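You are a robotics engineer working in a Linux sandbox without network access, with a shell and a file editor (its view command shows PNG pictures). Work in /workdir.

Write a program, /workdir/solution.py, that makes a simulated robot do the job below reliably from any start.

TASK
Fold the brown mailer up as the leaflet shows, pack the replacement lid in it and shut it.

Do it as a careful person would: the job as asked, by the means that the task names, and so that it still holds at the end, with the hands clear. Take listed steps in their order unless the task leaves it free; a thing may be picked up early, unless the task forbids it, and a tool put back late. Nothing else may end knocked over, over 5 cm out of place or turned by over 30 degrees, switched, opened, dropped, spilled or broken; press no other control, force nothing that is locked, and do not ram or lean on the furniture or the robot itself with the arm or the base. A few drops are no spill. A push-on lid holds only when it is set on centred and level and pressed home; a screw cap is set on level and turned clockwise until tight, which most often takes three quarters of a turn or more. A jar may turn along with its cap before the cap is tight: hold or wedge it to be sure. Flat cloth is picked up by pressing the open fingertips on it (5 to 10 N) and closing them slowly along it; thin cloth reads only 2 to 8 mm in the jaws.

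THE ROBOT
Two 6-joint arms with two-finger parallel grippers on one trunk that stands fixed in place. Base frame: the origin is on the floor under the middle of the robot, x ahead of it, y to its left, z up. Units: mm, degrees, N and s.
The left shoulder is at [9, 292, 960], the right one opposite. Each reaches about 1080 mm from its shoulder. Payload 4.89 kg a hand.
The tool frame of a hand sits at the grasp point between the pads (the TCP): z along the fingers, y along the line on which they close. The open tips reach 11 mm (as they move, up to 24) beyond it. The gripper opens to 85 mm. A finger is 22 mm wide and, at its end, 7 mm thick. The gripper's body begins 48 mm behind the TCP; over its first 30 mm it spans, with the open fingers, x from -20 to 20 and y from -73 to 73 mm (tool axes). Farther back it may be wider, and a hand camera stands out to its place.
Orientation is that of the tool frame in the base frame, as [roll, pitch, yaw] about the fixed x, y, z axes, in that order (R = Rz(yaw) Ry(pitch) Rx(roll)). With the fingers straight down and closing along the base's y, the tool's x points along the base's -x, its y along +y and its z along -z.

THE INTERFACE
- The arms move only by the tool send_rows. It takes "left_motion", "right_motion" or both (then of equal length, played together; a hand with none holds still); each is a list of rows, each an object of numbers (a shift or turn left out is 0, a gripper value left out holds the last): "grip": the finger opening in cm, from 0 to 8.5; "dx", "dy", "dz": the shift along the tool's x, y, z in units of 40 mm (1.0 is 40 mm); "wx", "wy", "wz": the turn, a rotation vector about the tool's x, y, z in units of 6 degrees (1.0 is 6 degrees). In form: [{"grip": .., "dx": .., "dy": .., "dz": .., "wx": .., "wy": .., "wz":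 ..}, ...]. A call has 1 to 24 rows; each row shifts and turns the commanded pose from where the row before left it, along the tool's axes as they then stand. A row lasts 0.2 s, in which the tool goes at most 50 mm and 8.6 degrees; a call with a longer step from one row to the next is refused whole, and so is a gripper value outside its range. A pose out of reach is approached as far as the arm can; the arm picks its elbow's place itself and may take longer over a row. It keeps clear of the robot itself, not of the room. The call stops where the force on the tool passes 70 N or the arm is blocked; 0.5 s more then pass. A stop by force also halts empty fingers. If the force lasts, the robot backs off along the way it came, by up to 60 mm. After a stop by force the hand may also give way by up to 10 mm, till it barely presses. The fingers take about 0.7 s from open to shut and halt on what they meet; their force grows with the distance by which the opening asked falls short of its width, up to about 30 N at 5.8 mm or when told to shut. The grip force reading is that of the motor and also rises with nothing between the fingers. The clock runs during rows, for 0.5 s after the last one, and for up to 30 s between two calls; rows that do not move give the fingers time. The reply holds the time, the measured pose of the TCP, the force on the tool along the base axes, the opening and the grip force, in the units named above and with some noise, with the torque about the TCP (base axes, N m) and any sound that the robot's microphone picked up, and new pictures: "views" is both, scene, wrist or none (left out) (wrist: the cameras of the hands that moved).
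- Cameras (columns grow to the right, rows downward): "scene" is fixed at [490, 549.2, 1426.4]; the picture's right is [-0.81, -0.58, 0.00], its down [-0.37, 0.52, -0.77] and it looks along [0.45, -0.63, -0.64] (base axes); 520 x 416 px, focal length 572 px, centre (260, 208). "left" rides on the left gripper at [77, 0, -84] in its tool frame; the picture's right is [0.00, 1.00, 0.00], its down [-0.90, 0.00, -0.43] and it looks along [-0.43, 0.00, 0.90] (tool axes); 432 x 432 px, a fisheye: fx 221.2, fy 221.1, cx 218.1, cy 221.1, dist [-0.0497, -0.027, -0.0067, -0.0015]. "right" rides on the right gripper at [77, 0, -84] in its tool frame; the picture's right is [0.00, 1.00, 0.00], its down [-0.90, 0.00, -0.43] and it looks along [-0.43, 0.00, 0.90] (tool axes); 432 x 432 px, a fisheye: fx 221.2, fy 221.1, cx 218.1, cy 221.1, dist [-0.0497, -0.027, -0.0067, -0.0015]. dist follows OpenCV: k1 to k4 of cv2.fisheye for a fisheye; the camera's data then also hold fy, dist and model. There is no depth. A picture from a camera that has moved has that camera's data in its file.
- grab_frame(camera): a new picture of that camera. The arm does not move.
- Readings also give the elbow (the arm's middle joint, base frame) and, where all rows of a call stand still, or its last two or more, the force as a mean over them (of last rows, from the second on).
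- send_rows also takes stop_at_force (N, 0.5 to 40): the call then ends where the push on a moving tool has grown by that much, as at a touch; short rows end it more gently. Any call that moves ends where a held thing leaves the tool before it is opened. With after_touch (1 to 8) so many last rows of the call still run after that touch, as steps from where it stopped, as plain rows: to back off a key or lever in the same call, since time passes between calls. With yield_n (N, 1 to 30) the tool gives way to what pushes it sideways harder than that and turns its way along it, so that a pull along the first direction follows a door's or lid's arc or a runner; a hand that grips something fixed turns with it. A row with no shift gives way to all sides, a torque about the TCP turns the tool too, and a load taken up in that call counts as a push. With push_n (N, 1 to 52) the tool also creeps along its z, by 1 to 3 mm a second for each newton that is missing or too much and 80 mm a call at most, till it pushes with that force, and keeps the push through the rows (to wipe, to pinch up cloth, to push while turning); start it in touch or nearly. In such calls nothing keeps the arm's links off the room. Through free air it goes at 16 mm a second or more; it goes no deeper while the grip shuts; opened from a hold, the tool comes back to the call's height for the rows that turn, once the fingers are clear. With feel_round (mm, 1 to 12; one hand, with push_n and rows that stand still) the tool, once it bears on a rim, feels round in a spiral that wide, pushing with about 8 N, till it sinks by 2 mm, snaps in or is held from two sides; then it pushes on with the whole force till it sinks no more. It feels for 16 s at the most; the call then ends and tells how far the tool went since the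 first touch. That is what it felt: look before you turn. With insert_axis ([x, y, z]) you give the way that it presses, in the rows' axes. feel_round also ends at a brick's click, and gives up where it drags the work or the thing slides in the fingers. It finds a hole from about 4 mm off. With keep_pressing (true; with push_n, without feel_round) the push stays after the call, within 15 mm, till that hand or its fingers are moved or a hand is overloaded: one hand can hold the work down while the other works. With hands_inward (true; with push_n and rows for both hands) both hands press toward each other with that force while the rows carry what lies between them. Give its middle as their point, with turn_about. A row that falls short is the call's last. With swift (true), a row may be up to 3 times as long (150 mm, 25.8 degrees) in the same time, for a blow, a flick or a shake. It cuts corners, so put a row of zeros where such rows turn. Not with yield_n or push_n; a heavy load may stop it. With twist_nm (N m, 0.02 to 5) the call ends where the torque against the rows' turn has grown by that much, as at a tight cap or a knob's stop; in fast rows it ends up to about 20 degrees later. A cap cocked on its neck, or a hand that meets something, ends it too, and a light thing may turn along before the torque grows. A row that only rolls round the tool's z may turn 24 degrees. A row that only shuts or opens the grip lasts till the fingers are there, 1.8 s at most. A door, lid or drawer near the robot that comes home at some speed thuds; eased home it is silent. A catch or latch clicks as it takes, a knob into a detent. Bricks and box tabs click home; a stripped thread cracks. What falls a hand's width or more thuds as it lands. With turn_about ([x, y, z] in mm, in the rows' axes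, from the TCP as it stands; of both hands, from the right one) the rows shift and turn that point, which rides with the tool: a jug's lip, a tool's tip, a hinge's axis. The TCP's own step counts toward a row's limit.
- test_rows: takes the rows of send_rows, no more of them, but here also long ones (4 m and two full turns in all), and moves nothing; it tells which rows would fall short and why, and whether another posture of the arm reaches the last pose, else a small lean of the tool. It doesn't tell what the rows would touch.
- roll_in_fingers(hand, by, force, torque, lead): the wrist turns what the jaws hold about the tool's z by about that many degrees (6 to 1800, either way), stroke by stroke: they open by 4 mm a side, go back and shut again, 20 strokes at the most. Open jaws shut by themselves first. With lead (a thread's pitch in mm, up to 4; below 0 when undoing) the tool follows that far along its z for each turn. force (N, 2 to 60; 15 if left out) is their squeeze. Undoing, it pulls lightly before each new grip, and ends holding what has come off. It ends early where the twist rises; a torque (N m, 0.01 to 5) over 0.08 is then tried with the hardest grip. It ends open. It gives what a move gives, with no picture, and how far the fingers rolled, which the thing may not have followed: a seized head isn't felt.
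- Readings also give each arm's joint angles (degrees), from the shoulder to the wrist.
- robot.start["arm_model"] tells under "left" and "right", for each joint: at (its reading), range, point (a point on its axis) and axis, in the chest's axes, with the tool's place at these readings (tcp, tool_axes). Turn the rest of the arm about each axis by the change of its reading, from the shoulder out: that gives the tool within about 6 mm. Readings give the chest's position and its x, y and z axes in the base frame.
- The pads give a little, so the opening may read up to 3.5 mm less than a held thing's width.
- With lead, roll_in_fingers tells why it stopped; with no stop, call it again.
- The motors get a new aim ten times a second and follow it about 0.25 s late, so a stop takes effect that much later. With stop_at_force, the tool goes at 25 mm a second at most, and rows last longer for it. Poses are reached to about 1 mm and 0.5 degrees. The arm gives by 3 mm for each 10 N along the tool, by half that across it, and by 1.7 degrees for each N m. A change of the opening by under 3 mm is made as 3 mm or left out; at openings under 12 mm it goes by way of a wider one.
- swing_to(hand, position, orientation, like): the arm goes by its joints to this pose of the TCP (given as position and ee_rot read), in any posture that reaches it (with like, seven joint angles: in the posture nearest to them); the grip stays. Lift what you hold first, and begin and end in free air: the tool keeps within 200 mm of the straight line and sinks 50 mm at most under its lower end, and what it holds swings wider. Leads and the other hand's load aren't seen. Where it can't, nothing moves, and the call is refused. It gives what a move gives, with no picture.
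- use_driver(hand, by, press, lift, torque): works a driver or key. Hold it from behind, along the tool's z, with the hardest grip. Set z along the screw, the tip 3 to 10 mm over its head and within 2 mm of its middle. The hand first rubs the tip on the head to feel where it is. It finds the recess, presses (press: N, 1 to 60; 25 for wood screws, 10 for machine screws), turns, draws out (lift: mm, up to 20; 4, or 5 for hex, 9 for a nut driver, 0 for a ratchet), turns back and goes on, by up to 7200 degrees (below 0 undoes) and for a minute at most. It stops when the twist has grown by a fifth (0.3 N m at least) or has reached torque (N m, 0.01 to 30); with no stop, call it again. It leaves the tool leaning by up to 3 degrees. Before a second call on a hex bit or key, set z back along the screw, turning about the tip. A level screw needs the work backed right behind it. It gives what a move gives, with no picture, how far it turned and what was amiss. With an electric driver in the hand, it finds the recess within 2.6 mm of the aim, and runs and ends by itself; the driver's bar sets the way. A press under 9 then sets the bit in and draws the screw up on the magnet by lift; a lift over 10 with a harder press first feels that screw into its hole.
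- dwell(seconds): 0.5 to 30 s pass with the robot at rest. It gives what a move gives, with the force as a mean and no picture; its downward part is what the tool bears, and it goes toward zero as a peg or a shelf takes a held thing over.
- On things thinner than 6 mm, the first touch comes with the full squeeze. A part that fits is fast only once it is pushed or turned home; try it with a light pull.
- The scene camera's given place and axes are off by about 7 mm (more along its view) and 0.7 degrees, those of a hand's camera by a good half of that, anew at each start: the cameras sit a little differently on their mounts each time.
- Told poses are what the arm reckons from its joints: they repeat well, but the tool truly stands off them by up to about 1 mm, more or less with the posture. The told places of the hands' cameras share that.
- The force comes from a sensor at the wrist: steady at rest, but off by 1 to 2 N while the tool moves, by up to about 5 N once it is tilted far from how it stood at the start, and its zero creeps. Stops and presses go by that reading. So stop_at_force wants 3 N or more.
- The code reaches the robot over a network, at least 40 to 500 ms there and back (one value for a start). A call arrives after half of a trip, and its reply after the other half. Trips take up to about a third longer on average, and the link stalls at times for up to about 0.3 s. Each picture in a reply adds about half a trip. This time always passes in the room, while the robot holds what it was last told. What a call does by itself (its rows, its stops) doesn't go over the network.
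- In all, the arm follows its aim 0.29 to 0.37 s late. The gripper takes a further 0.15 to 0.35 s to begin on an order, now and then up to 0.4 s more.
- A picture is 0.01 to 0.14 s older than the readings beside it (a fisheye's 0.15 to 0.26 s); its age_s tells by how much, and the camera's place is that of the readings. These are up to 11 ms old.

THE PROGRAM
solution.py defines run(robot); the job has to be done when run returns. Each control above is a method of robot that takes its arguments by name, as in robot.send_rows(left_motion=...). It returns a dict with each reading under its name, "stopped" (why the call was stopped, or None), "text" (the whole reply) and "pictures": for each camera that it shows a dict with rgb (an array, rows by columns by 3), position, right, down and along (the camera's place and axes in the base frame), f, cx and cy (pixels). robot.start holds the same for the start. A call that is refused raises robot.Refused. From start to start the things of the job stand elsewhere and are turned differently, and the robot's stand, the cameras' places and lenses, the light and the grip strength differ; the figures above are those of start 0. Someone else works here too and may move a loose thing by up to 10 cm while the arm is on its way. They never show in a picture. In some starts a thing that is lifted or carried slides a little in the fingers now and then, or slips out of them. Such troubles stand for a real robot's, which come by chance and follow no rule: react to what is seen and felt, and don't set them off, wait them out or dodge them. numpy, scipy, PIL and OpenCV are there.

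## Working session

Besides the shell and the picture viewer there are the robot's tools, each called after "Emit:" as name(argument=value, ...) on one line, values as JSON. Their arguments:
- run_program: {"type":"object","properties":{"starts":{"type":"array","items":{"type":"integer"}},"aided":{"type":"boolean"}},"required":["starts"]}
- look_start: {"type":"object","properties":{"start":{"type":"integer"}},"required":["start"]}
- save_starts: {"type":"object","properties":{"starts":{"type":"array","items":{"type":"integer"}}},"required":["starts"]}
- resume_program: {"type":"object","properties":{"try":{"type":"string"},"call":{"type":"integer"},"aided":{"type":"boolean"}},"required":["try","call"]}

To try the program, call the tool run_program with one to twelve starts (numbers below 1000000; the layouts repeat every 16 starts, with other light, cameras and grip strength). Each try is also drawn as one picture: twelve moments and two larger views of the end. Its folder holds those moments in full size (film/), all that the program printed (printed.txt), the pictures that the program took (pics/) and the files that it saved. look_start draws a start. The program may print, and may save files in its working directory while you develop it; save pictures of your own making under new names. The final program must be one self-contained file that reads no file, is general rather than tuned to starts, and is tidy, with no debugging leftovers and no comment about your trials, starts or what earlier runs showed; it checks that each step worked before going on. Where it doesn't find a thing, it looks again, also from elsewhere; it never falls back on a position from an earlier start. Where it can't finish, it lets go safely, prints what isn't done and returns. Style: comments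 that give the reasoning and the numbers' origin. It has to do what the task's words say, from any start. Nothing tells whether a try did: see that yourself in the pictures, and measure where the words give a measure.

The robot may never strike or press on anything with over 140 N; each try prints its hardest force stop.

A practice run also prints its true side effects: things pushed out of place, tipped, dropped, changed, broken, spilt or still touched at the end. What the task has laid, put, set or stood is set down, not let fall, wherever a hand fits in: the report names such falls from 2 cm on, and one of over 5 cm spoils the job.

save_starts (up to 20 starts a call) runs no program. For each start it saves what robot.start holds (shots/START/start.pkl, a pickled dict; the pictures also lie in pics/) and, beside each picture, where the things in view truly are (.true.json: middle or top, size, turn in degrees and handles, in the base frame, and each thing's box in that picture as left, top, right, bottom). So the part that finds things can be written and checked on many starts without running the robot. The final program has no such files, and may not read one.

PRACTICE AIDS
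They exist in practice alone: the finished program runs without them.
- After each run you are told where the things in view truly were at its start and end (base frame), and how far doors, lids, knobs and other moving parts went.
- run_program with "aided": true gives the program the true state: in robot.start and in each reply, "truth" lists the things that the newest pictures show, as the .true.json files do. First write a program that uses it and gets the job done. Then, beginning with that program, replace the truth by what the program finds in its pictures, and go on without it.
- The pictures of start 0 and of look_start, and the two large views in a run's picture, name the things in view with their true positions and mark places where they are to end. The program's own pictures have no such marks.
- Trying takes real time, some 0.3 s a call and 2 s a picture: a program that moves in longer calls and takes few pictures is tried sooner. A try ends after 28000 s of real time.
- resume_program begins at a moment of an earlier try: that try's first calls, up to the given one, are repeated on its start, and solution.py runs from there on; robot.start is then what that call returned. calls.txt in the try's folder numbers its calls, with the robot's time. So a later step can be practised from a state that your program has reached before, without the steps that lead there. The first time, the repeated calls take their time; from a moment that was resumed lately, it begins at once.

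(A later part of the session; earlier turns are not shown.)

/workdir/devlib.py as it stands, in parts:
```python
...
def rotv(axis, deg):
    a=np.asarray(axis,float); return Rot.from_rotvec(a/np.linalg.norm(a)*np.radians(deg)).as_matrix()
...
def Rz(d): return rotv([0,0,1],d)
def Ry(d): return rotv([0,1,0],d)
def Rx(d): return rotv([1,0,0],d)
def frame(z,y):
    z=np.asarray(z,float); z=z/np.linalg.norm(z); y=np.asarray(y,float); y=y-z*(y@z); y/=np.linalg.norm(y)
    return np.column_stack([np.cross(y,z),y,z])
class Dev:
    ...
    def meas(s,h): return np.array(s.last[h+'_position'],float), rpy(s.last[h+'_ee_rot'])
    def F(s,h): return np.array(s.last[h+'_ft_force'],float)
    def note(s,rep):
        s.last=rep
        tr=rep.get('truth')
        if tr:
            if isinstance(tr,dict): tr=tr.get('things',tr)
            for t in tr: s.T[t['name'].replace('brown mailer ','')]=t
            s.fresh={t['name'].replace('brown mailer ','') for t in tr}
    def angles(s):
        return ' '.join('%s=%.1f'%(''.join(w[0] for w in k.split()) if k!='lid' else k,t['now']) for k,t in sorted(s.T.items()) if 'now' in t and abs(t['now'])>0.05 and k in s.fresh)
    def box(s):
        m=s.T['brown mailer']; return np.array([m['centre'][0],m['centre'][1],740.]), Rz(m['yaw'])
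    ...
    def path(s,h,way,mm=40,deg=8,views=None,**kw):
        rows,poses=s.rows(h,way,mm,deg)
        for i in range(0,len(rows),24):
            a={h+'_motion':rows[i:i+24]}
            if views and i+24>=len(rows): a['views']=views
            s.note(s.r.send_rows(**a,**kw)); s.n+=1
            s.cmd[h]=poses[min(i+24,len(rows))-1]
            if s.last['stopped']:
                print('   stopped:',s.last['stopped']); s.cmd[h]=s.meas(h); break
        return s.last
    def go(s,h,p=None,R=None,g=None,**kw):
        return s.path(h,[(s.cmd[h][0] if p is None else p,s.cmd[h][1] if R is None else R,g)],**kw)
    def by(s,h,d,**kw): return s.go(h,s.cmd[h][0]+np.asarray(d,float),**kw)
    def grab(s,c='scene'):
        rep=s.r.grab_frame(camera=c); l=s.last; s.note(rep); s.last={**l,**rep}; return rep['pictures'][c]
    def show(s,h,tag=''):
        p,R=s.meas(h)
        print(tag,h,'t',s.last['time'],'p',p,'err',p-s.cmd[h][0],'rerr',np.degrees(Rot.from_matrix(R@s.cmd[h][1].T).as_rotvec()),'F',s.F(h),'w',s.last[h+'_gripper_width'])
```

View /workdir/runs/003_start2/film.png

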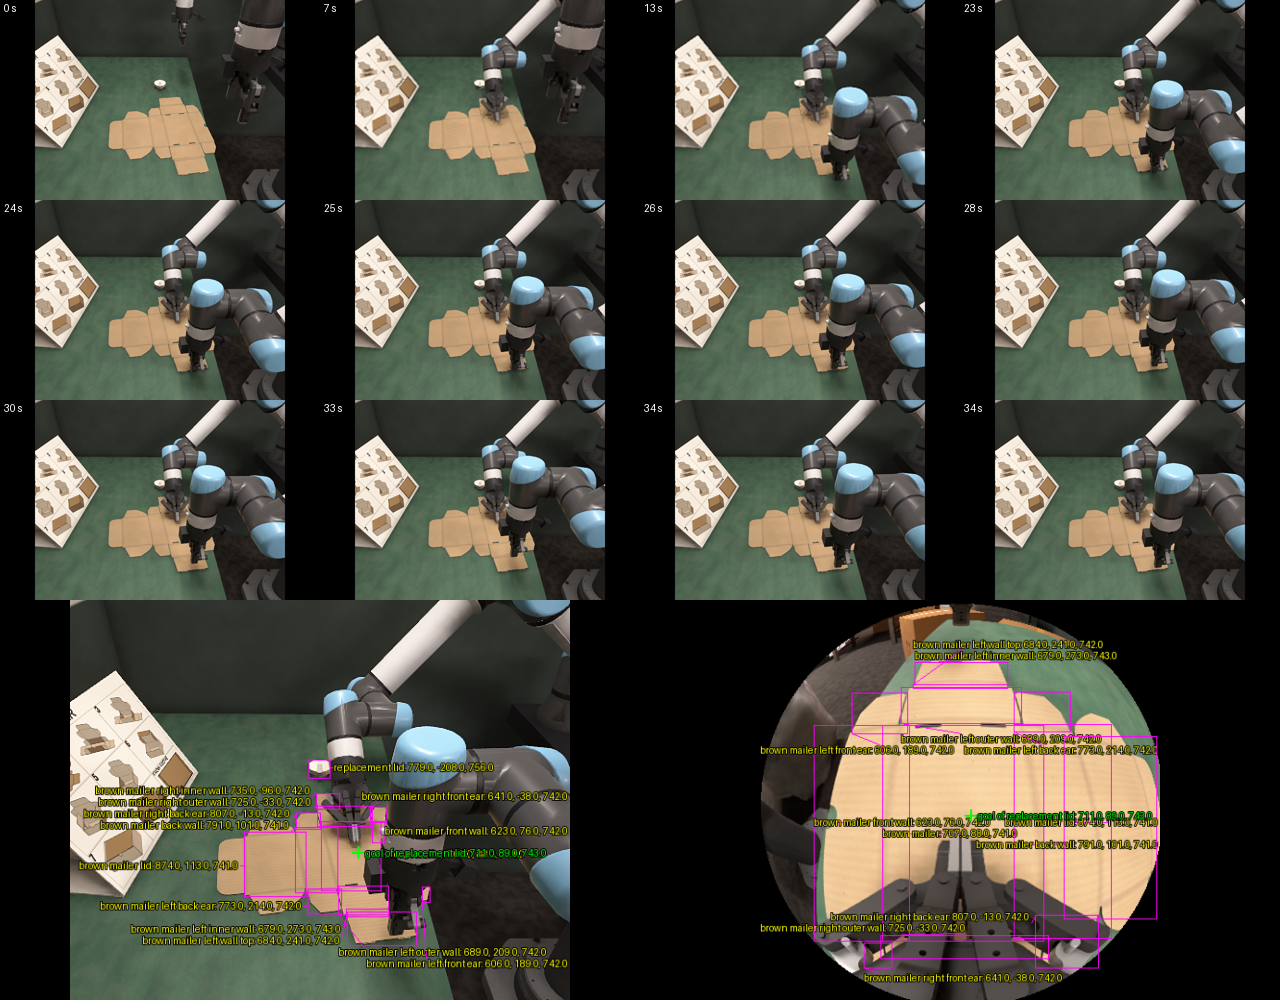

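```bash
cd /workdir; cat > solution.py <<'EOF'
import sys, os
sys.path.insert(0,'/workdir')
from devlib import *
def run(robot):
    d=Dev(robot)
    c,B=d.box(); print(c)
    W=lambda x,y,z:c+B@np.array([x,y,z],float)
    V=lambda *v:B@np.array(v,float)
    Rr=frame(V(-0.0,0,-1),V(-1,0,0))
    if Rr[0,0]>0: Rr=Rr@Rz(180)
    tip=lambda R,p:p-23.5*R[:,2]
    d.go('right',tip(Rr,W(30,0,120)),Rr,0); d.show('right')
    d.go('right',tip(Rr,W(30,0,20)),Rr,0)
    d.by('right',[0,0,-20],mm=2,stop_at_force=4); d.show('right')
    d.by('right',[0,0,-4]); d.show('right')
    Rl=frame([0,0,-1],V(-1,0,0))
    d.go('left',tip(Rl,W(-235,0,100)),Rl,0)
    d.go('left',tip(Rl,W(-235,0,10)),Rl,0)
    d.by('left',[0,0,-15],mm=2,stop_at_force=4); d.show('left')
    d.by('left',[0,0,0.7]); d.show('left')
    d.by('left',V(10,0,0))
    def rep(tag):
        print(tag,'x %.1f'%(B.T@(d.meas('left')[0]-c))[0],'cmd %.1f'%(B.T@(d.cmd['left'][0]-c))[0],'FL',B.T@d.F('left'),'FR',B.T@d.F('right'),'Rpos',B.T@(d.meas('right')[0]-c))
    for k in range(3):
        for i in range(7):
            d.by('left',V(1.5,0,0)); rep(i)
        d.note(robot.dwell(seconds=3)); rep('dwell')
        d.grab(); print(d.angles(),d.box()[0])
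        d.by('right',[0,0,-4]); d.show('right')
EOF
```

```text
(no output)
```

Emit:
run_program(starts=[2], aided=true)

```text
start 2: the program ran to its end; ended at 49 s after 39 calls; force stops 0; side effects: post box is still touched; post box left inner is still touched; picture: runs/004_start2/film.png
truly, at the start (base frame, mm): brown mailer middle [704.0, 99.0, 741.0], turned -82.0 degrees; replacement lid middle [779.0, -208.0, 756.0], turned -92.0 degrees; brown mailer inside top [708.0, 100.0, 743.0], turned -82.0 degrees; brown mailer right inner wall middle [730.0, -86.0, 741.0], turned to 0.0 degrees (shut 90.0, open 0.0); brown mailer left inner wall middle [678.0, 284.0, 741.0], turned to 0.0 degrees (shut 90.0, open 0.0); brown mailer left wall top middle [682.0, 253.0, 741.0], turned to 0.0 degrees (shut 90.0, open 0.0); brown mailer right wall top middle [726.0, -54.0, 741.0], turned to 0.0 degrees (shut 90.0, open 0.0); brown mailer left front ear middle [604.0, 201.0, 741.0], turned to -0.0 degrees (shut 90.0, open 0.0); brown mailer left outer wall middle [687.0, 221.0, 741.0], turned to -0.0 degrees (shut 90.0, open 0.0); brown mailer right front ear middle [637.0, -26.0, 741.0], turned to -0.0 degrees (shut 90.0, open 0.0); brown mailer right outer wall middle [721.0, -22.0, 741.0], turned to -0.0 degrees (shut 90.0, open 0.0); brown mailer left back ear middle [771.0, 225.0, 741.0], turned to 0.0 degrees (shut 90.0, open 0.0); brown mailer right back ear middle [803.0, -3.0, 741.0], turned to 0.0 degrees (shut 90.0, open 0.0); brown mailer front wall middle [619.0, 87.0, 741.0], turned to 0.0 degrees (shut 90.0, open 0.0); brown mailer left lid wing middle [858.0, 225.0, 741.0], turned to 0.0 degrees (shut 90.0, open 0.0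); brown mailer back wall middle [789.0, 111.0, 741.0], turned to -0.0 degrees (shut 90.0, open 0.0)
truly, at the end (base frame, mm): brown mailer middle [710.0, 79.0, 741.0], turned -81.0 degrees; replacement lid middle [779.0, -208.0, 756.0], turned -92.0 degrees; brown mailer inside top [714.0, 80.0, 743.0], turned -81.0 degrees; brown mailer left inner wall middle [681.0, 264.0, 742.0], turned to 0.4 degrees (shut 90.0, open 0.0); brown mailer left wall top middle [686.0, 232.0, 742.0], turned to 0.2 degrees (shut 90.0, open 0.0); brown mailer front wall middle [625.0, 66.0, 742.0], turned to 0.2 degrees (shut 90.0, open 0.0); brown mailer back wall middle [794.0, 92.0, 742.0], turned to 0.0 degrees (shut 90.0, open 0.0); brown mailer left outer wall middle [691.0, 200.0, 741.0], turned to 0.0 degrees (shut 90.0, open 0.0); brown mailer right outer wall middle [728.0, -42.0, 742.0], turned to 0.6 degrees (shut 90.0, open 0.0); brown mailer left back ear middle [775.0, 205.0, 742.0], turned to 0.0 degrees (shut 90.0, open 0.0); brown mailer right front ear middle [644.0, -47.0, 742.0], turned to 0.2 degrees (shut 90.0, open 0.0); brown mailer left front ear middle [609.0, 180.0, 742.0], turned to 0.0 degrees (shut 90.0, open 0.0); brown mailer right back ear middle [810.0, -21.0, 742.0], turned to 0.3 degrees (shut 90.0, open 0.0); brown mailer right wall top middle [733.0, -74.0, 742.0], turned to -0.0 degrees (shut 90.0, open 0.0); brown mailer lid middle [877.0, 105.0, 742.0], turned to -0.0 degrees (shut 90.0, open 0.0); brown mailer right inner wall middle [738.0, -105.0, 743.0], turned to -0.0 degrees (shut 90.0, open 0.0)
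truly, parts that move: brown mailer right inner wall turns from 90 (shut) to 0 (open) degrees: 0 at the start, 0 to 0 on the way, -0 at the end; brown mailer left inner wall turns from 90 (shut) to 0 (open) degrees: 0 at the start, 0 to 0.4 on the way, 0.4 at the end; brown mailer left wall top turns from 90 (shut) to 0 (open) degrees: 0 at the start, 0 to 0.3 on the way, 0.2 at the end; brown mailer right wall top turns from 90 (shut) to 0 (open) degrees: 0 at the start, 0 to 0 on the way, -0 at the end; brown mailer left front ear turns from 90 (shut) to 0 (open) degrees: -0 at the start, -0 to -0 on the way, 0 at the end; brown mailer left outer wall turns from 90 (shut) to 0 (open) degrees: -0 at the start, -0 to 0.1 on the way, 0 at the end; brown mailer right front ear turns from 90 (shut) to 0 (open) degrees: -0 at the start, -0 to 0.2 on the way, 0.2 at the end; brown mailer right outer wall turns from 90 (shut) to 0 (open) degrees: -0 at the start, -0 to 0.6 on the way, 0.6 at the end
.7] rerr [0. 0. 0.] F [1.  0.7 0.6] w 0.0
0 x -223.4 cmd -223.1 FL [-0.5  0.2 -0.1] FR [-0.1 -0.1  1. ] Rpos [29.8 -0.1 26.7]
1 x -222.4 cmd -221.6 FL [-0.5  0.6 -0.1] FR [-0.2 -0.1  0.9] Rpos [29.8 -0.1 26.7]
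2 x -220.5 cmd -220.1 FL [-0.6  0.8  0.7] FR [-0.5  0.1  1. ] Rpos [29.8 -0.1 26.7]
3 x -219.4 cmd -218.6 FL [-1.4  0.1  0.1] FR [0.3 0.5 0.6] Rpos [29.8 -0.1 26.7]
4 x -217.8 cmd -217.1 FL [-1.   0.1  0.3] FR [ 0.2 -0.   0.8] Rpos [29.8 -0.1 26.7]
5 x -216.3 cmd -215.6 FL [-1.   0.6  0.1] FR [-0.   0.5  0.8] Rpos [29.8 -0.1 26.8]
6 x -214.8 cmd -214.1 FL [-0.8  0.2  0.3] FR [-0.  -0.1  1.1] Rpos [29.8 -0.1 26.7]
dwell x -214.8 cmd -214.1 FL [-0.9  0.2  0. ] FR [0.  0.1 1. ] Rpos [29.8 -0.1 26.7]
 [705.  94. 740.]
 right t 26.3 p [708.   69.5 766.6] err [0.1 0.1 7.9] rerr [ 0.  -0.1  0. ] F [-2.2 -1.3  8.1] w 0.0
0 x -214.1 cmd -212.6 FL [-4.5  1.   0.2] FR [ 1.2 -2.   7.8] Rpos [29.9 -0.2 26.6]
1 x -213.5 cmd -211.1 FL [-4.9  0.9  0.2] FR [ 0.8 -0.3  4.8] Rpos [29.9  0.1 26.6]
2 x -211.5 cmd -209.6 FL [-5.4 -0.3  0.1] FR [ 1.  -0.7  8.2] Rpos [29.8  0.2 26.6]
3 x -210.2 cmd -208.1 FL [-5.4  0.7  0.1] FR [ 1.2 -0.8  8.3] Rpos [29.8  0.2 26.6]
4 x -208.8 cmd -206.6 FL [-6.2  0.4 -0.3] FR [ 1.7 -0.6  8.7] Rpos [30.   0.2 26.5]
5 x -206.9 cmd -205.1 FL [-6.1  0.4 -0.3] FR [ 2.2 -1.5  8.5] Rpos [30.   0.1 26.5]
6 x -205.6 cmd -203.6 FL [-5.8  0.   0.9] FR [ 1.5 -0.9  9.2] Rpos [29.9  0.1 26.5]
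dwell x -205.6 cmd -203.6 FL [-6.1 -0.2  0.7] FR [ 1.6 -1.   9.2] Rpos [29.9  0.1 26.5]
fw=0.1 [707.  86. 740.]
 right t 37.5 p [708.3  69.3 766.4] err [ 0.4 -0.1 11.7] rerr [ 0.  -0.1  0. ] F [-3.9 -3.3 16.8] w 0.0
0 x -205.1 cmd -202.1 FL [-8.8 -0.1  0.2] FR [ 2.8 -4.5 17. ] Rpos [30.   0.1 26.4]
1 x -204.3 cmd -200.6 FL [-10.6   0.5   0.2] FR [ 3.9 -4.  17.1] Rpos [30.4  0.5 26.2]
2 x -203.1 cmd -199.1 FL [-11.6   0.8   0.3] FR [ 4.5 -3.2 17.1] Rpos [30.4  0.7 26.2]
3 x -201.6 cmd -197.6 FL [-11.7  -0.3   0.6] FR [ 4.5 -2.2 16.7] Rpos [30.8  1.  26.1]
4 x -200.7 cmd -196.1 FL [-12.   -0.    0.4] FR [ 4.4 -1.  16.7] Rpos [30.9  1.2 26.1]
5 x -198.9 cmd -194.6 FL [-12.1  -0.6   0.3] FR [ 5.  -0.1 16. ] Rpos [30.9  1.4 26.1]
6 x -197.9 cmd -193.1 FL [-12.5   0.    0.2] FR [ 5.  -0.5 16.7] Rpos [31.1  1.4 26.1]
dwell x -197.8 cmd -193.1 FL [-12.2   0.2   0.3] FR [ 5.3 -0.8 16.4] Rpos [31.2  1.5 26.1]
fw=0.2 liw=0.4 lwt=0.1 rbe=0.3 rfe=0.2 row=0.6 [710.  79. 740.]
 right t 48.9 p [709.8  68.3 766. ] err [ 1.9 -1.1 15.3] rerr [-0.1 -0.4 -0.1] F [-0.9 -6.5 24.1] w 0.0
```

```bash
cd /workdir; cat > solution.py <<'EOF'
import sys, os
sys.path.insert(0,'/workdir')
from devlib import *
def run(robot):
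    d=Dev(robot)
    c,B=d.box(); print(c)
    W=lambda x,y,z:c+B@np.array([x,y,z],float)
    V=lambda *v:B@np.array(v,float)
    Rr=frame(V(-1,0,-1),V(0,-1,0))
    if Rr[2,0]<0: Rr=Rr@Rz(180)
    tip=lambda R,p:p-23.5*R[:,2]
    d.go('right',tip(Rr,W(60,0,120)),Rr,0)
    d.go('right',tip(Rr,W(60,0,20)),Rr,0)
    d.by('right',[0,0,-20],mm=2,stop_at_force=4); d.show('right')
    # left: open, outer pad against the edge of the inner wall
    Rl=Rz(-82)@Ry(-6)@frame([0,0,-1],[-1,0,0])
    off=np.array([0,42.5,10.1])
    pad=lambda R,p:p-R@off
    d.go('left',pad(Rl,W(-222,0,100)),Rl,85)
    d.go('left',pad(Rl,W(-222,0,10)),Rl)
    d.by('left',[0,0,-15],mm=2,stop_at_force=4); d.show('left')
    d.by('left',[0,0,0.5])
    d.by('right',[0,0,-11]); d.show('right')
    def rep(tag):
        p,R=d.meas('left'); q,Q=d.cmd['left']
        print(tag,'pad',B.T@(p+R@off-c),'cmd',B.T@(q+Q@off-c),'FL',B.T@d.F('left'),'FR',B.T@d.F('right'),d.angles())
    F0=d.F('left')
    for i in range(12):
        d.by('left',V(1.5,0,0)); rep(i)
        if (B.T@(d.F('left')-F0))[0]<-5: break
    p0=d.cmd['left'][0]+Rl@off; H=W(-93.3,0,1.5); ax=V(0,1,0)
    for a in (1,2,4,7,10,15,20,25,30,40,50):
        Q=rotv(ax,a); R=rotv(ax,min(a,0)*0.3)@Rl
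        if a<=10: R=rotv(ax,-a*0.0)@Rl
        else: break
        d.go('left',pad(R,H+Q@(p0-H)),R,mm=2,views='scene'); rep(a)
    d.by('left',V(-20,0,0),views='scene');rep('away')
EOF
```

```text
(no output)
```

Emit:
run_program(starts=[2], aided=true)

```text
start 2: the program ran to its end; ended at 29 s after 21 calls; force stops 0; side effects: post box is still touched; picture: runs/005_start2/film.png
truly, at the start (base frame, mm): brown mailer middle [704.0, 99.0, 741.0], turned -82.0 degrees; replacement lid middle [779.0, -208.0, 756.0], turned -92.0 degrees; brown mailer inside top [708.0, 100.0, 743.0], turned -82.0 degrees; brown mailer right inner wall middle [730.0, -86.0, 741.0], turned to 0.0 degrees (shut 90.0, open 0.0); brown mailer left inner wall middle [678.0, 284.0, 741.0], turned to 0.0 degrees (shut 90.0, open 0.0); brown mailer left wall top middle [682.0, 253.0, 741.0], turned to 0.0 degrees (shut 90.0, open 0.0); brown mailer right wall top middle [726.0, -54.0, 741.0], turned to 0.0 degrees (shut 90.0, open 0.0); brown mailer left front ear middle [604.0, 201.0, 741.0], turned to -0.0 degrees (shut 90.0, open 0.0); brown mailer left outer wall middle [687.0, 221.0, 741.0], turned to -0.0 degrees (shut 90.0, open 0.0); brown mailer right front ear middle [637.0, -26.0, 741.0], turned to -0.0 degrees (shut 90.0, open 0.0); brown mailer right outer wall middle [721.0, -22.0, 741.0], turned to -0.0 degrees (shut 90.0, open 0.0); brown mailer left back ear middle [771.0, 225.0, 741.0], turned to 0.0 degrees (shut 90.0, open 0.0); brown mailer right back ear middle [803.0, -3.0, 741.0], turned to 0.0 degrees (shut 90.0, open 0.0); brown mailer front wall middle [619.0, 87.0, 741.0], turned to 0.0 degrees (shut 90.0, open 0.0); brown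 mailer left lid wing middle [858.0, 225.0, 741.0], turned to 0.0 degrees (shut 90.0, open 0.0); brown mailer back wall middle [789.0, 111.0, 741.0], turned to -0.0 degrees (shut 90.0, open 0.0)
truly, at the end (base frame, mm): brown mailer middle [704.0, 99.0, 741.0], turned -82.0 degrees; replacement lid middle [779.0, -208.0, 756.0], turned -92.0 degrees; brown mailer inside top [708.0, 100.0, 743.0], turned -82.0 degrees; brown mailer left inner wall middle [678.0, 284.0, 742.0], turned to 0.5 degrees (shut 90.0, open 0.0); brown mailer left wall top middle [682.0, 252.0, 742.0], turned to 0.3 degrees (shut 90.0, open 0.0); brown mailer right outer wall middle [722.0, -22.0, 741.0], turned to 0.0 degrees (shut 90.0, open 0.0); brown mailer left outer wall middle [687.0, 220.0, 741.0], turned to -0.0 degrees (shut 90.0, open 0.0); brown mailer right wall top middle [726.0, -54.0, 742.0], turned to -0.0 degrees (shut 90.0, open 0.0); brown mailer right front ear middle [637.0, -26.0, 742.0], turned to 0.0 degrees (shut 90.0, open 0.0); brown mailer right back ear middle [804.0, -2.0, 741.0], turned to 0.0 degrees (shut 90.0, open 0.0); brown mailer right inner wall middle [731.0, -86.0, 742.0], turned to -0.0 degrees (shut 90.0, open 0.0); brown mailer left back ear middle [771.0, 225.0, 742.0], turned to -0.0 degrees (shut 90.0, open 0.0); brown mailer left front ear middle [605.0, 201.0, 742.0], turned to -0.0 degrees (shut 90.0, open 0.0); brown mailer front wall middle [620.0, 87.0, 742.0], turned to 0.0 degrees (shut 90.0, open 0.0); brown mailer back wall middle [789.0, 111.0, 741.0], turned to 0.0 degrees (shut 90.0, open 0.0); brown mailer right lid wing middle [888.0, 21.0, 741.0], turned to 0.0 degrees (shut 90.0, open 0.0)
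truly, parts that move: brown mailer right inner wall turns from 90 (shut) to 0 (open) degrees: 0 at the start, 0 to 0 on the way, -0 at the end; brown mailer left inner wall turns from 90 (shut) to 0 (open) degrees: 0 at the start, 0 to 5.6 on the way, 0.5 at the end; brown mailer left wall top turns from 90 (shut) to 0 (open) degrees: 0 at the start, 0 to 5.9 on the way, 0.3 at the end; brown mailer right wall top turns from 90 (shut) to 0 (open) degrees: 0 at the start, 0 to 0 on the way, -0 at the end; brown mailer left front ear turns from 90 (shut) to 0 (open) degrees: -0 at the start, -0 to -0 on the way, -0 at the end; brown mailer left outer wall turns from 90 (shut) to 0 (open) degrees: -0 at the start, -0 to 4.2 on the way, -0 at the end; brown mailer right front ear turns from 90 (shut) to 0 (open) degrees: -0 at the start, -0 to -0 on the way, 0 at the end; brown mailer right outer wall turns from 90 (shut) to 0 (open) degrees: -0 at the start, -0 to -0 on the way, 0 at the end
[704.  99. 740.]
   stopped: stopped in row 8 (right hand): the force on the tool changed by as much as was asked; the commanded pose now lies on the row's line, as far along as the tool got
 right t 6.7 p [714.1  23.5 767.4] err [0. 0. 0.] rerr [0. 0. 0.] F [-0.9  0.6  0.3] w 0.0
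   stopped: stopped in row 8 (left hand): the force on the tool changed by as much as was asked; the commanded pose now lies on the row's line, as far along as the tool got
 left t 12.2 p [678.5 278.  754.9] err [0. 0. 0.] rerr [0. 0. 0.] F [1.7 0.3 2.2] w 85.2
 right t 14.1 p [714.   23.2 766.7] err [-0.1 -0.3 10.3] rerr [ 0.6 -0.1  0.2] F [-7.6 -1.3 21.1] w 0.0
0 pad [-220.4   -0.2    0.8] cmd [-220.5   -0.2    1. ] FL [-0.9  1.3  0.9] FR [ 0.1 -7.1 21.3] 
1 pad [-219.2   -0.8    1.3] cmd [-219.    -0.2    1. ] FL [-0.6  1.5  1.2] FR [ 0.3 -7.1 21.4] 
2 pad [-217.2   -0.3    0.6] cmd [-217.5   -0.2    1. ] FL [-0.   1.1  0.4] FR [ 0.3 -6.7 21.1] 
3 pad [-216.    -0.2    1.3] cmd [-216.    -0.2    1. ] FL [-0.5  0.8  0.4] FR [ 0.2 -6.7 21.4] 
4 pad [-214.    -0.1    1.3] cmd [-214.5   -0.2    1. ] FL [-0.8  0.4  0.7] FR [-0.2 -6.5 21.1] 
5 pad [-213.8   -0.3    1.3] cmd [-213.    -0.2    1. ] FL [-2.5  1.4  1.3] FR [-0.1 -6.4 21.4] 
6 pad [-213.4   -0.4    1.3] cmd [-211.5   -0.2    1. ] FL [-7.1 -0.1  2.1] FR [ 0.  -6.3 21.3] 
1 pad [-213.1   -0.3    3.4] cmd [-211.5   -0.3    3. ] FL [-7.1  1.1  1. ] FR [ 0.2 -6.3 21.4] liw=1.1 lwt=1.0
2 pad [-213.1   -0.2    5.4] cmd [-211.5   -0.3    5. ] FL [-7.2  2.2  0.6] FR [ 0.3 -6.4 21.5] liw=2.0 lwt=2.0
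4 pad [-212.6   -0.5    9.3] cmd [-211.3   -0.3    9.2] FL [-4.2  1.2  0.6] FR [ 0.5 -6.  20.7] liw=3.3 low=0.7 lwt=3.3
7 pad [-211.8   -0.8   15.9] cmd [-210.7   -0.3   15.3] FL [-5.1  1.9  0. ] FR [ 0.9 -5.8 20.9] liw=4.5 low=2.5 lwt=4.7
10 pad [-210.7   -0.5   21.8] cmd [-209.8   -0.3   21.5] FL [-3.6  1.3  0.3] FR [ 0.4 -5.9 21.1] liw=5.6 low=4.2 lwt=5.9
away pad [-229.4   -0.8   21.9] cmd [-229.8   -0.3   21.5] FL [-0.2  0.6  0.6] FR [ 0.2 -5.5 21.2] liw=0.5 lwt=0.3
```

```bash
cd /workdir; cat > solution.py <<'EOF'
import sys, os
sys.path.insert(0,'/workdir')
from devlib import *
def run(robot):
    d=Dev(robot)
    c,B=d.box(); print(c)
    W=lambda x,y,z:c+B@np.array([x,y,z],float)
    V=lambda *v:B@np.array(v,float)
    Rr=frame(V(-1,0,-0.7),V(0,-1,0))
    if Rr[2,0]<0: Rr=Rr@Rz(180)
    tip=lambda R,p:p-23.5*R[:,2]
    d.go('right',tip(Rr,W(80,20,120)),Rr,0)
    d.go('right',tip(Rr,W(80,20,20)),Rr,0)
    d.by('right',[0,0,-20],mm=2,stop_at_force=4)
    Rl=B@Rx(6)@frame([0,0,-1],[0,-1,0])
    print(Rl)
    off=np.array([0,42.5,10.1])
    pad=lambda R,p:p-R@off
    X=-55
    d.go('left',pad(Rl,W(X,-120,100)),Rl,85)
    d.go('left',pad(Rl,W(X,-120,10)),Rl)
    d.go('left',pad(Rl,W(X,-120,1.2)),Rl,mm=3)
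    d.by('right',[0,0,-11]); d.show('right')
    def rep(tag):
        p,R=d.meas('left'); q,Q=d.cmd['left']
        print(tag,'t',d.last['time'],'pad',B.T@(p+R@off-c),'cmd',B.T@(q+Q@off-c),'FL',B.T@d.F('left'),'FR',B.T@d.F('right'),d.angles())
    F0=d.F('left')
    for i in range(12):
        d.by('left',V(0,1.5,0)); rep(i)
        if (B.T@(d.F('left')-F0))[1]<-4: break
    p0=d.cmd['left'][0]+Rl@off; H=W(0,-56.5,1.5); ax=V(-1,0,0)
    for a in (5,10,20,30,45,60):
        Q=rotv(ax,a)
        d.go('left',pad(Rl,H+Q@(p0-H)),mm=3,views='wrist'); rep(a)
    Rv=B@frame([0,0,-1],[0,-1,0])
    def release(tag):
        d.go('left',pad(Rv,W(X,-118,25)),Rv,mm=10,views='wrist'); rep(tag+' released')
        for t in (3,10,30):
            d.note(robot.dwell(seconds=t)); d.grab('left'); rep('  +%d'%t)
    d.go('left',pad(Rv,W(X,-118,45)),Rv,mm=10,views='wrist')
    release('60')
    for th in (90,110,130,150):
        way=[(pad(Rv,W(X,-118,25)),Rv),(pad(Rv,W(X,-90,35)),Rv),(pad(Rv,W(X,-58,40)),Rv)]
        for a in range(100,th+1,10):
            r=np.radians(a)
            way.append((pad(Rv,W(X,-56.5-42*np.cos(r)-1.5*np.sin(r),1.5+42*np.sin(r)-1.5*np.cos(r))),Rv))
        d.path('left',way,mm=5,views='wrist'); rep('at %d'%th)
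        d.path('left',way[::-1],mm=15)
        release(str(th))
    d.by('left',[0,0,150]); d.by('right',[0,0,150])
EOF
```

```text
(no output)
```

Emit:
run_program(starts=[11], aided=true)

```text
start 11: the program ran to its end; ended at 291 s after 66 calls; force stops 0; side effects: none; picture: runs/006_start11/film.png
truly, at the start (base frame, mm): brown mailer middle [751.0, -46.0, 741.0], turned -63.0 degrees; replacement lid middle [854.0, -381.0, 756.0], turned 141.0 degrees; brown mailer inside top [754.0, -45.0, 743.0], turned -63.0 degrees; brown mailer left inner wall middle [666.0, 120.0, 741.0], turned to 0.0 degrees (shut 90.0, open 0.0); brown mailer left wall top middle [681.0, 92.0, 741.0], turned to 0.0 degrees (shut 90.0, open 0.0); brown mailer left front ear middle [624.0, 18.0, 741.0], turned to -0.0 degrees (shut 90.0, open 0.0); brown mailer left outer wall middle [695.0, 63.0, 741.0], turned to -0.0 degrees (shut 90.0, open 0.0); brown mailer right front ear middle [728.0, -187.0, 741.0], turned to -0.0 degrees (shut 90.0, open 0.0); brown mailer left back ear middle [774.0, 94.0, 741.0], turned to 0.0 degrees (shut 90.0, open 0.0); brown mailer front wall middle [675.0, -85.0, 741.0], turned to 0.0 degrees (shut 90.0, open 0.0); brown mailer right inner wall middle [835.0, -213.0, 741.0], turned to 0.0 degrees (shut 90.0, open 0.0); brown mailer right wall top middle [821.0, -184.0, 741.0], turned to 0.0 degrees (shut 90.0, open 0.0); brown mailer right outer wall middle [806.0, -156.0, 741.0], turned to -0.0 degrees (shut 90.0, open 0.0); brown mailer left lid wing middle [856.0, 123.0, 741.0], turned to 0.0 degrees (shut 90.0, open 0.0)
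truly, at the end (base frame, mm): brown mailer middle [748.0, -48.0, 742.0], turned -64.0 degrees; replacement lid middle [854.0, -381.0, 756.0], turned 141.0 degrees; brown mailer inside top [752.0, -46.0, 743.0], turned -64.0 degrees; brown mailer right outer wall middle [802.0, -158.0, 742.0], turned to 0.1 degrees (shut 90.0, open 0.0); brown mailer right wall top middle [816.0, -187.0, 742.0], turned to -0.1 degrees (shut 90.0, open 0.0); brown mailer right back ear middle [874.0, -114.0, 742.0], turned to 0.3 degrees (shut 90.0, open 0.0); brown mailer right inner wall middle [830.0, -216.0, 742.0], turned to -0.0 degrees (shut 90.0, open 0.0); brown mailer front wall middle [672.0, -85.0, 742.0], turned to 0.4 degrees (shut 90.0, open 0.0); brown mailer left front ear middle [622.0, 18.0, 742.0], turned to 0.0 degrees (shut 90.0, open 0.0); brown mailer right front ear middle [723.0, -188.0, 742.0], turned to 0.0 degrees (shut 90.0, open 0.0); brown mailer back wall middle [825.0, -10.0, 742.0], turned to -0.0 degrees (shut 90.0, open 0.0); brown mailer left outer wall middle [694.0, 62.0, 742.0], turned to 0.1 degrees (shut 90.0, open 0.0); brown mailer right lid wing middle [947.0, -66.0, 742.0], turned to 0.2 degrees (shut 90.0, open 0.0); brown mailer left wall top middle [680.0, 91.0, 742.0], turned to -0.0 degrees (shut 90.0, open 0.0); brown mailer left inner wall middle [666.0, 120.0, 742.0], turned to 0.0 degrees (shut 90.0, open 0.0); brown mailer lid middle [901.0, 27.0, 742.0], turned to -0.0 degrees (shut 90.0, open 0.0)
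truly, parts that move: brown mailer left inner wall turns from 90 (shut) to 0 (open) degrees: 0 at the start, 0 to 0 on the way, 0 at the end; brown mailer left wall top turns from 90 (shut) to 0 (open) degrees: 0 at the start, 0 to 0 on the way, -0 at the end; brown mailer left front ear turns from 90 (shut) to 0 (open) degrees: -0 at the start, -0 to -0 on the way, 0 at the end; brown mailer left outer wall turns from 90 (shut) to 0 (open) degrees: -0 at the start, -0 to 0.1 on the way, 0.1 at the end; brown mailer right front ear turns from 90 (shut) to 0 (open) degrees: -0 at the start, -0 to 0.1 on the way, 0 at the end; brown mailer left back ear turns from 90 (shut) to 0 (open) degrees: 0 at the start, 0 to 0 on the way, -0 at the end; brown mailer front wall turns from 90 (shut) to 0 (open) degrees: 0 at the start, 0 to 3 on the way, 0.4 at the end; brown mailer right inner wall turns from 90 (shut) to 0 (open) degrees: 0 at the start, 0 to 0 on the way, -0 at the end
5.5 -118.    23.6] cmd [ -55. -118.   25.] FL [-0.7  0.2  0.5] FR [-5.8  2.1 22.2] fw=0.5 rbe=0.5 rfe=0.1 rlw=0.3 row=0.5
  +10 t 96.2 pad [ -55.5 -118.    23.6] cmd [ -55. -118.   25.] FL [-0.4  0.2  0.7] FR [-5.8  2.  22.6] fw=0.5 rbe=0.4 rfe=0.1 rlw=0.3 row=0.5
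  +30 t 126.8 pad [ -55.5 -118.    23.6] cmd [ -55. -118.   25.] FL [-0.2  0.2  0.6] FR [-5.8  1.9 22.1] fw=0.5 rbe=0.4 rfe=0.1 rlw=0.3 row=0.5
at 110 t 131.2 pad [-55.2 -43.2  40.9] cmd [-55.  -43.5  41.5] FL [ 0.6 -0.4 -0.1] FR [-5.7  1.7 22.7] fw=0.5 rbe=0.4 rfe=0.1 rlw=0.3 row=0.5
110 released t 134.3 pad [ -55.3 -117.6   24.2] cmd [ -55. -118.   25.] FL [0.1 0.2 0.2] FR [-5.6  2.  22. ] fw=0.5 rbe=0.4 rfe=0.1 rlw=0.3 row=0.4
  +3 t 137.9 pad [ -55.3 -117.6   24.2] cmd [ -55. -118.   25.] FL [0.2 0.2 0. ] FR [-5.8  1.6 22.3] fw=0.5 rbe=0.4 rfe=0.1 rlw=0.3 row=0.4
  +10 t 148.5 pad [ -55.3 -117.6   24.2] cmd [ -55. -118.   25.] FL [0.2 0.2 0. ] FR [-5.5  1.7 22.2] fw=0.5 rbe=0.4 rfe=0.1 rlw=0.3 row=0.4
  +30 t 179.1 pad [ -55.3 -117.6   24.2] cmd [ -55. -118.   25.] FL [ 0.3  0.3 -0.1] FR [-5.3  1.8 22.3] fw=0.5 rbe=0.4 rfe=0.1 rlw=0.3 row=0.4
at 130 t 184.3 pad [-55.1 -29.6  34.4] cmd [-55.  -30.7  34.6] FL [ 0.2 -0.3  0.2] FR [-5.5  1.8 22.5] fw=0.5 rbe=0.4 rfe=0.1 rlw=0.3 row=0.4
130 released t 187.8 pad [ -55.3 -117.1   24.7] cmd [ -55. -118.   25.] FL [-0.1 -0.3 -0.1] FR [-5.5  1.9 22.1] fw=0.5 rbe=0.4 rlw=0.3 row=0.4
  +3 t 191.4 pad [ -55.3 -117.1   24.7] cmd [ -55. -118.   25.] FL [-0.2 -0.2  0.1] FR [-5.4  1.8 22.2] fw=0.5 rbe=0.4 rlw=0.3 row=0.4
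  +10 t 202.0 pad [ -55.3 -117.1   24.7] cmd [ -55. -118.   25.] FL [-0.2 -0.1  0. ] FR [-5.3  1.8 22.3] fw=0.5 rbe=0.4 rlw=0.3 row=0.4
  +30 t 232.7 pad [ -55.3 -117.1   24.7] cmd [ -55. -118.   25.] FL [-0.2 -0.4  0. ] FR [-5.1  1.7 22.2] fw=0.4 rbe=0.4 rlw=0.3 row=0.4
at 150 t 239.4 pad [-55.4 -18.9  23.9] cmd [-55.  -20.9  23.8] FL [-0.4 -0.5  0.5] FR [-5.1  1.5 22.5] fw=0.4 rbe=0.4 rlw=0.3 row=0.4
150 released t 243.4 pad [ -55.6 -115.5   24.6] cmd [ -55. -118.   25.] FL [ 0.2 -0.   0.6] FR [-5.   1.5 22.9] fw=0.4 rbe=0.4 rlw=0.3 row=0.4
  +3 t 247.0 pad [ -55.6 -115.5   24.6] cmd [ -55. -118.   25.] FL [ 0.  -0.1  0. ] FR [-5.2  1.6 22.4] fw=0.4 rbe=0.4 rlw=0.3 row=0.4
  +10 t 257.6 pad [ -55.6 -115.5   24.6] cmd [ -55. -118.   25.] FL [ 0.  -0.1  0.1] FR [-5.1  1.6 22.4] fw=0.4 rbe=0.4 rlw=0.3 row=0.4
  +30 t 288.2 pad [ -55.6 -115.5   24.6] cmd [ -55. -118.   25.] FL [-0.3  0.   0.2] FR [-5.   1.6 22.4] fw=0.4 rbe=0.4 rlw=0.2 row=0.3
```

```bash
cd /workdir; head -24 runs/006_start11/printed.txt | cut -c1-170; ls runs/006_start11/pics | head -20
```

```text
[751. -46. 740.]
   stopped: stopped in row 7 (right hand): the force on the tool changed by as much as was asked; the commanded pose now lies on the row's line, as far along as the tool 
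[[ 0.5 -0.9  0.1]
 [-0.9 -0.5  0. ]
 [ 0.  -0.1 -1. ]]
 right t 13.2 p [ 815.2 -124.4  762.6] err [0.9 1.  8.6] rerr [ 0.7  0.  -0. ] F [-2.4  8.1 23.7] w 0.0
0 t 14.0 pad [ -55.2 -118.4    1.7] cmd [ -55.  -118.5    1.2] FL [-0.4  0.2 -0.1] FR [-8.2  2.  23.4] 
1 t 15.8 pad [ -54.9 -116.4    0.9] cmd [ -55.  -117.     1.2] FL [-0.4 -0.   0.3] FR [-8.   2.3 22.8] 
2 t 16.6 pad [ -54.9 -115.7    0.8] cmd [ -55.  -115.5    1.2] FL [-0.1 -0.7  1.1] FR [-8.1  2.2 23.2] 
3 t 17.5 pad [ -54.9 -114.3    1. ] cmd [ -55.  -114.     1.2] FL [-0.4 -1.   1.4] FR [-7.9  2.3 23. ] 
4 t 18.3 pad [ -55.2 -113.6    1. ] cmd [ -55.  -112.5    1.2] FL [-0.2 -3.3  1.7] FR [-8.2  2.4 22.9] 
5 t 19.2 pad [ -55.6 -112.4    0.9] cmd [ -55.  -111.     1.2] FL [-1.  -5.3  2.5] FR [-7.4  2.6 22.3] 
5 t 20.2 pad [ -55.9 -111.8    4.4] cmd [ -55.  -110.8    6. ] FL [-2.4 -3.2 -1.2] FR [-7.4  2.7 22.5] fw=3.0 rbe=0.2 rlw=0.1 row=0.2
10 t 21.5 pad [ -55.5 -109.6   10.1] cmd [ -55.  -110.2   10.7] FL [-0.1  0.2 -0.3] FR [-7.4  2.5 23.1] fw=0.6 rbe=0.5 rfe=0.1 rlw=0.3 row=0.5
20 t 23.0 pad [ -55.4 -107.7   19.4] cmd [ -55.  -107.8   19.9] FL [-0.  -0.3 -0.5] FR [-7.2  2.8 22.4] fw=0.6 rbe=0.5 rfe=0.1 rlw=0.3 row=0.5
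30 t 24.5 pad [ -55.2 -104.1   27.6] cmd [ -55.  -103.8   28.5] FL [-0.6 -0.1 -0.6] FR [-7.2  2.6 22.5] fw=0.6 rbe=0.5 rfe=0.1 rlw=0.3 row=0.5
45 t 26.2 pad [-55.  -95.   39.4] cmd [-55.  -95.2  39.8] FL [-0.3  0.1 -0.4] FR [-7.2  2.9 22.8] fw=0.6 rbe=0.5 rfe=0.1 rlw=0.3 row=0.5
60 t 27.9 pad [-55.2 -84.4  47.5] cmd [-55.  -84.   48.5] FL [-0.1 -0.  -0.5] FR [-7.   2.9 22.9] fw=0.6 rbe=0.5 rfe=0.1 rlw=0.3 row=0.5
60 released t 30.6 pad [ -55.2 -118.4   24.2] cmd [ -55. -118.   25.] FL [-0.6 -0.   0.3] FR [-7.   2.8 22.5] fw=0.6 rbe=0.5 rfe=0.1 rlw=0.3 row=0.5
  +3 t 34.2 pad [ -55.2 -118.4   24.3] cmd [ -55. -118.   25.] FL [-0.5  0.3  0.2] FR [-6.9  2.8 22.3] fw=0.6 rbe=0.5 rfe=0.1 rlw=0.3 row=0.5
  +10 t 44.8 pad [ -55.2 -118.4   24.3] cmd [ -55. -118.   25.] FL [-0.8  0.1  0.8] FR [-6.4  2.5 22.4] fw=0.6 rbe=0.5 rfe=0.1 rlw=0.3 row=0.5
  +30 t 75.5 pad [ -55.1 -118.4   24.3] cmd [ -55. -118.   25.] FL [-0.8  0.1  0.6] FR [-5.8  2.5 22.2] fw=0.5 rbe=0.5 rfe=0.1 rlw=0.3 row=0.5
at 90 t 79.2 pad [-55.  -58.2  39. ] cmd [-55. -58.  40.] FL [-0.  -0.5  0. ] FR [-5.8  2.4 21.9] fw=0.5 rbe=0.5 rfe=0.1 rlw=0.3 row=0.5
90 released t 81.9 pad [ -55.5 -118.    23.6] cmd [ -55. -118.   25.] FL [-0.4  0.3  0.6] FR [-5.7  2.  22.4] fw=0.5 rbe=0.5 rfe=0.1 rlw=0.3 row=0.5
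000_left.json
000_left.png
000_right.json
000_right.png
000_scene.json
000_scene.png
017_left.json
017_left.png
018_left.json
018_left.png
019_left.json
019_left.png
021_left.json
021_left.png
022_left.json
022_left.png
023_left.json
023_left.png
024_left.json
024_left.png
```

```bash
cd /workdir; cat >> devlib.py <<'EOF'
def tiplen(w): return np.sqrt(57.15**2-(w/2-5)**2)-33.3
LOG=[]
def log(*a):
    with open('log.txt','a') as f: print(*a,file=f)
EOF
sed -i "s/print('   stopped:',s.last\['stopped'\])/log('   stopped:',s.last['stopped'][:70])/; s/        print(tag,h,'t'/        log(tag,h,'t'/" devlib.py
cat > solution.py <<'EOF'
import sys, os
sys.path.insert(0,'/workdir')
from devlib import *
def run(robot):
    d=Dev(robot)
    c,B=d.box()
    W=lambda x,y,z:c+B@np.array([x,y,z],float)
    V=lambda *v:B@np.array(v,float)
    for i in range(4):
        d.by('left',[31.7,0,0],mm=3.3); d.show('left'); d.by('left',[-31.7,0,0],mm=20); d.show('left')
    for i in range(4):
        d.by('left',[0.3,0,0]); d.show('left')
    d.cmd['left']=d.meas('left')
    X=-30
    R0=B@frame([0,0,-1],[0,1,0])   # +y finger is the inner one
    def pose(t,w,y,z):
        "inner finger: pad edge at y, lowest point at z; t>0 leans the hand inward"
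        R=B@Rx(-t)@frame([0,0,-1],[0,1,0])
        low=max(0,7*np.sin(np.radians(t)))
        return W(X,y,z+low)-R@np.array([0,w/2,tiplen(w)]),R,w
    def rep(tag):
        p,R=d.meas('left'); w=d.last['left_gripper_width']
        f=lambda s:B.T@(p+R@np.array([0,s*w/2,tiplen(w)])-c)
        log(tag,'t',d.last['time'],'in',f(1),'out',f(-1),'w',w,'gf',d.last['left_gripper_force'],'F',B.T@d.F('left'),d.angles(),B.T@(d.box()[0]-c),d.T['brown mailer']['tilt'])
    d.path('left',[pose(-1.5,70,-48,80),pose(-1.5,70,-48,12)]); rep('above')
    d.path('left',[pose(-1.5,70,-48,-6)],mm=3); rep('press')
    for w in (66,62,58): d.path('left',[pose(-1.5,w,-48-(70-w)/4,-6)],mm=3,views='wrist'); rep(w)
    for t in (3,8,15,22,30): d.path('left',[pose(t,58,-51,-6)],mm=3,deg=2,views='wrist'); rep(t)
    for w in (50,42,34,26,18,10): d.path('left',[pose(30,w,-52,-5)],mm=3,views='wrist'); rep(w)
    d.path('left',[pose(30,w,-52,-5) for w in range(14,62,4)],mm=8,views='wrist'); rep('open')
    for t in (3,10,30):
        d.note(robot.dwell(seconds=t)); d.grab('left'); rep('  +%d'%t)
    d.by('left',[0,0,150],views='both'); rep('up')
EOF
```

```text
(no output)
```

Emit:
run_program(starts=[11], aided=true)

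```text
start 11: the program ran to its end; ended at 93 s after 36 calls; force stops 0; side effects: none; picture: runs/007_start11/film.png
truly, at the start (base frame, mm): brown mailer middle [751.0, -46.0, 741.0], turned -63.0 degrees; replacement lid middle [854.0, -381.0, 756.0], turned 141.0 degrees; brown mailer inside top [754.0, -45.0, 743.0], turned -63.0 degrees; brown mailer left inner wall middle [666.0, 120.0, 741.0], turned to 0.0 degrees (shut 90.0, open 0.0); brown mailer left wall top middle [681.0, 92.0, 741.0], turned to 0.0 degrees (shut 90.0, open 0.0); brown mailer left front ear middle [624.0, 18.0, 741.0], turned to -0.0 degrees (shut 90.0, open 0.0); brown mailer left outer wall middle [695.0, 63.0, 741.0], turned to -0.0 degrees (shut 90.0, open 0.0); brown mailer right front ear middle [728.0, -187.0, 741.0], turned to -0.0 degrees (shut 90.0, open 0.0); brown mailer left back ear middle [774.0, 94.0, 741.0], turned to 0.0 degrees (shut 90.0, open 0.0); brown mailer front wall middle [675.0, -85.0, 741.0], turned to 0.0 degrees (shut 90.0, open 0.0); brown mailer right inner wall middle [835.0, -213.0, 741.0], turned to 0.0 degrees (shut 90.0, open 0.0); brown mailer right wall top middle [821.0, -184.0, 741.0], turned to 0.0 degrees (shut 90.0, open 0.0); brown mailer right outer wall middle [806.0, -156.0, 741.0], turned to -0.0 degrees (shut 90.0, open 0.0); brown mailer left lid wing middle [856.0, 123.0, 741.0], turned to 0.0 degrees (shut 90.0, open 0.0)
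truly, at the end (base frame, mm): brown mailer middle [756.0, -44.0, 742.0], turned -63.0 degrees; replacement lid middle [854.0, -381.0, 756.0], turned 141.0 degrees; brown mailer inside top [759.0, -42.0, 743.0], turned -63.0 degrees; brown mailer front wall middle [680.0, -83.0, 742.0], turned to 0.2 degrees (shut 90.0, open 0.0); brown mailer left front ear middle [628.0, 20.0, 742.0], turned to 0.4 degrees (shut 90.0, open 0.0); brown mailer left outer wall middle [700.0, 65.0, 742.0], turned to 0.0 degrees (shut 90.0, open 0.0); brown mailer left wall top middle [685.0, 94.0, 742.0], turned to -0.0 degrees (shut 90.0, open 0.0); brown mailer right front ear middle [733.0, -185.0, 742.0], turned to 0.5 degrees (shut 90.0, open 0.0); brown mailer back wall middle [832.0, -5.0, 742.0], turned to -0.0 degrees (shut 90.0, open 0.0); brown mailer right outer wall middle [812.0, -153.0, 742.0], turned to 0.0 degrees (shut 90.0, open 0.0); brown mailer left inner wall middle [670.0, 122.0, 742.0], turned to -0.0 degrees (shut 90.0, open 0.0); brown mailer left back ear middle [778.0, 97.0, 742.0], turned to 0.1 degrees (shut 90.0, open 0.0); brown mailer right wall top middle [827.0, -182.0, 742.0], turned to 0.0 degrees (shut 90.0, open 0.0); brown mailer right back ear middle [883.0, -107.0, 742.0], turned to 0.2 degrees (shut 90.0, open 0.0); brown mailer right inner wall middle [841.0, -210.0, 742.0], turned to -0.0 degrees (shut 90.0, open 0.0); brown mailer lid middle [906.0, 34.0, 741.0], turned to 0.0 degrees (shut 90.0, open 0.0)
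truly, parts that move: brown mailer left inner wall turns from 90 (shut) to 0 (open) degrees: 0 at the start, 0 to 0 on the way, -0 at the end; brown mailer left wall top turns from 90 (shut) to 0 (open) degrees: 0 at the start, 0 to 0 on the way, -0 at the end; brown mailer left front ear turns from 90 (shut) to 0 (open) degrees: -0 at the start, -0 to 0.5 on the way, 0.4 at the end; brown mailer left outer wall turns from 90 (shut) to 0 (open) degrees: -0 at the start, -0 to 0.3 on the way, 0 at the end; brown mailer right front ear turns from 90 (shut) to 0 (open) degrees: -0 at the start, -0 to 0.5 on the way, 0.5 at the end; brown mailer left back ear turns from 90 (shut) to 0 (open) degrees: 0 at the start, 0 to 0.1 on the way, 0.1 at the end; brown mailer front wall turns from 90 (shut) to 0 (open) degrees: 0 at the start, 0 to 0.8 on the way, 0.2 at the end; brown mailer right inner wall turns from 90 (shut) to 0 (open) degrees: 0 at the start, 0 to 0 on the way, -0 at the end
```

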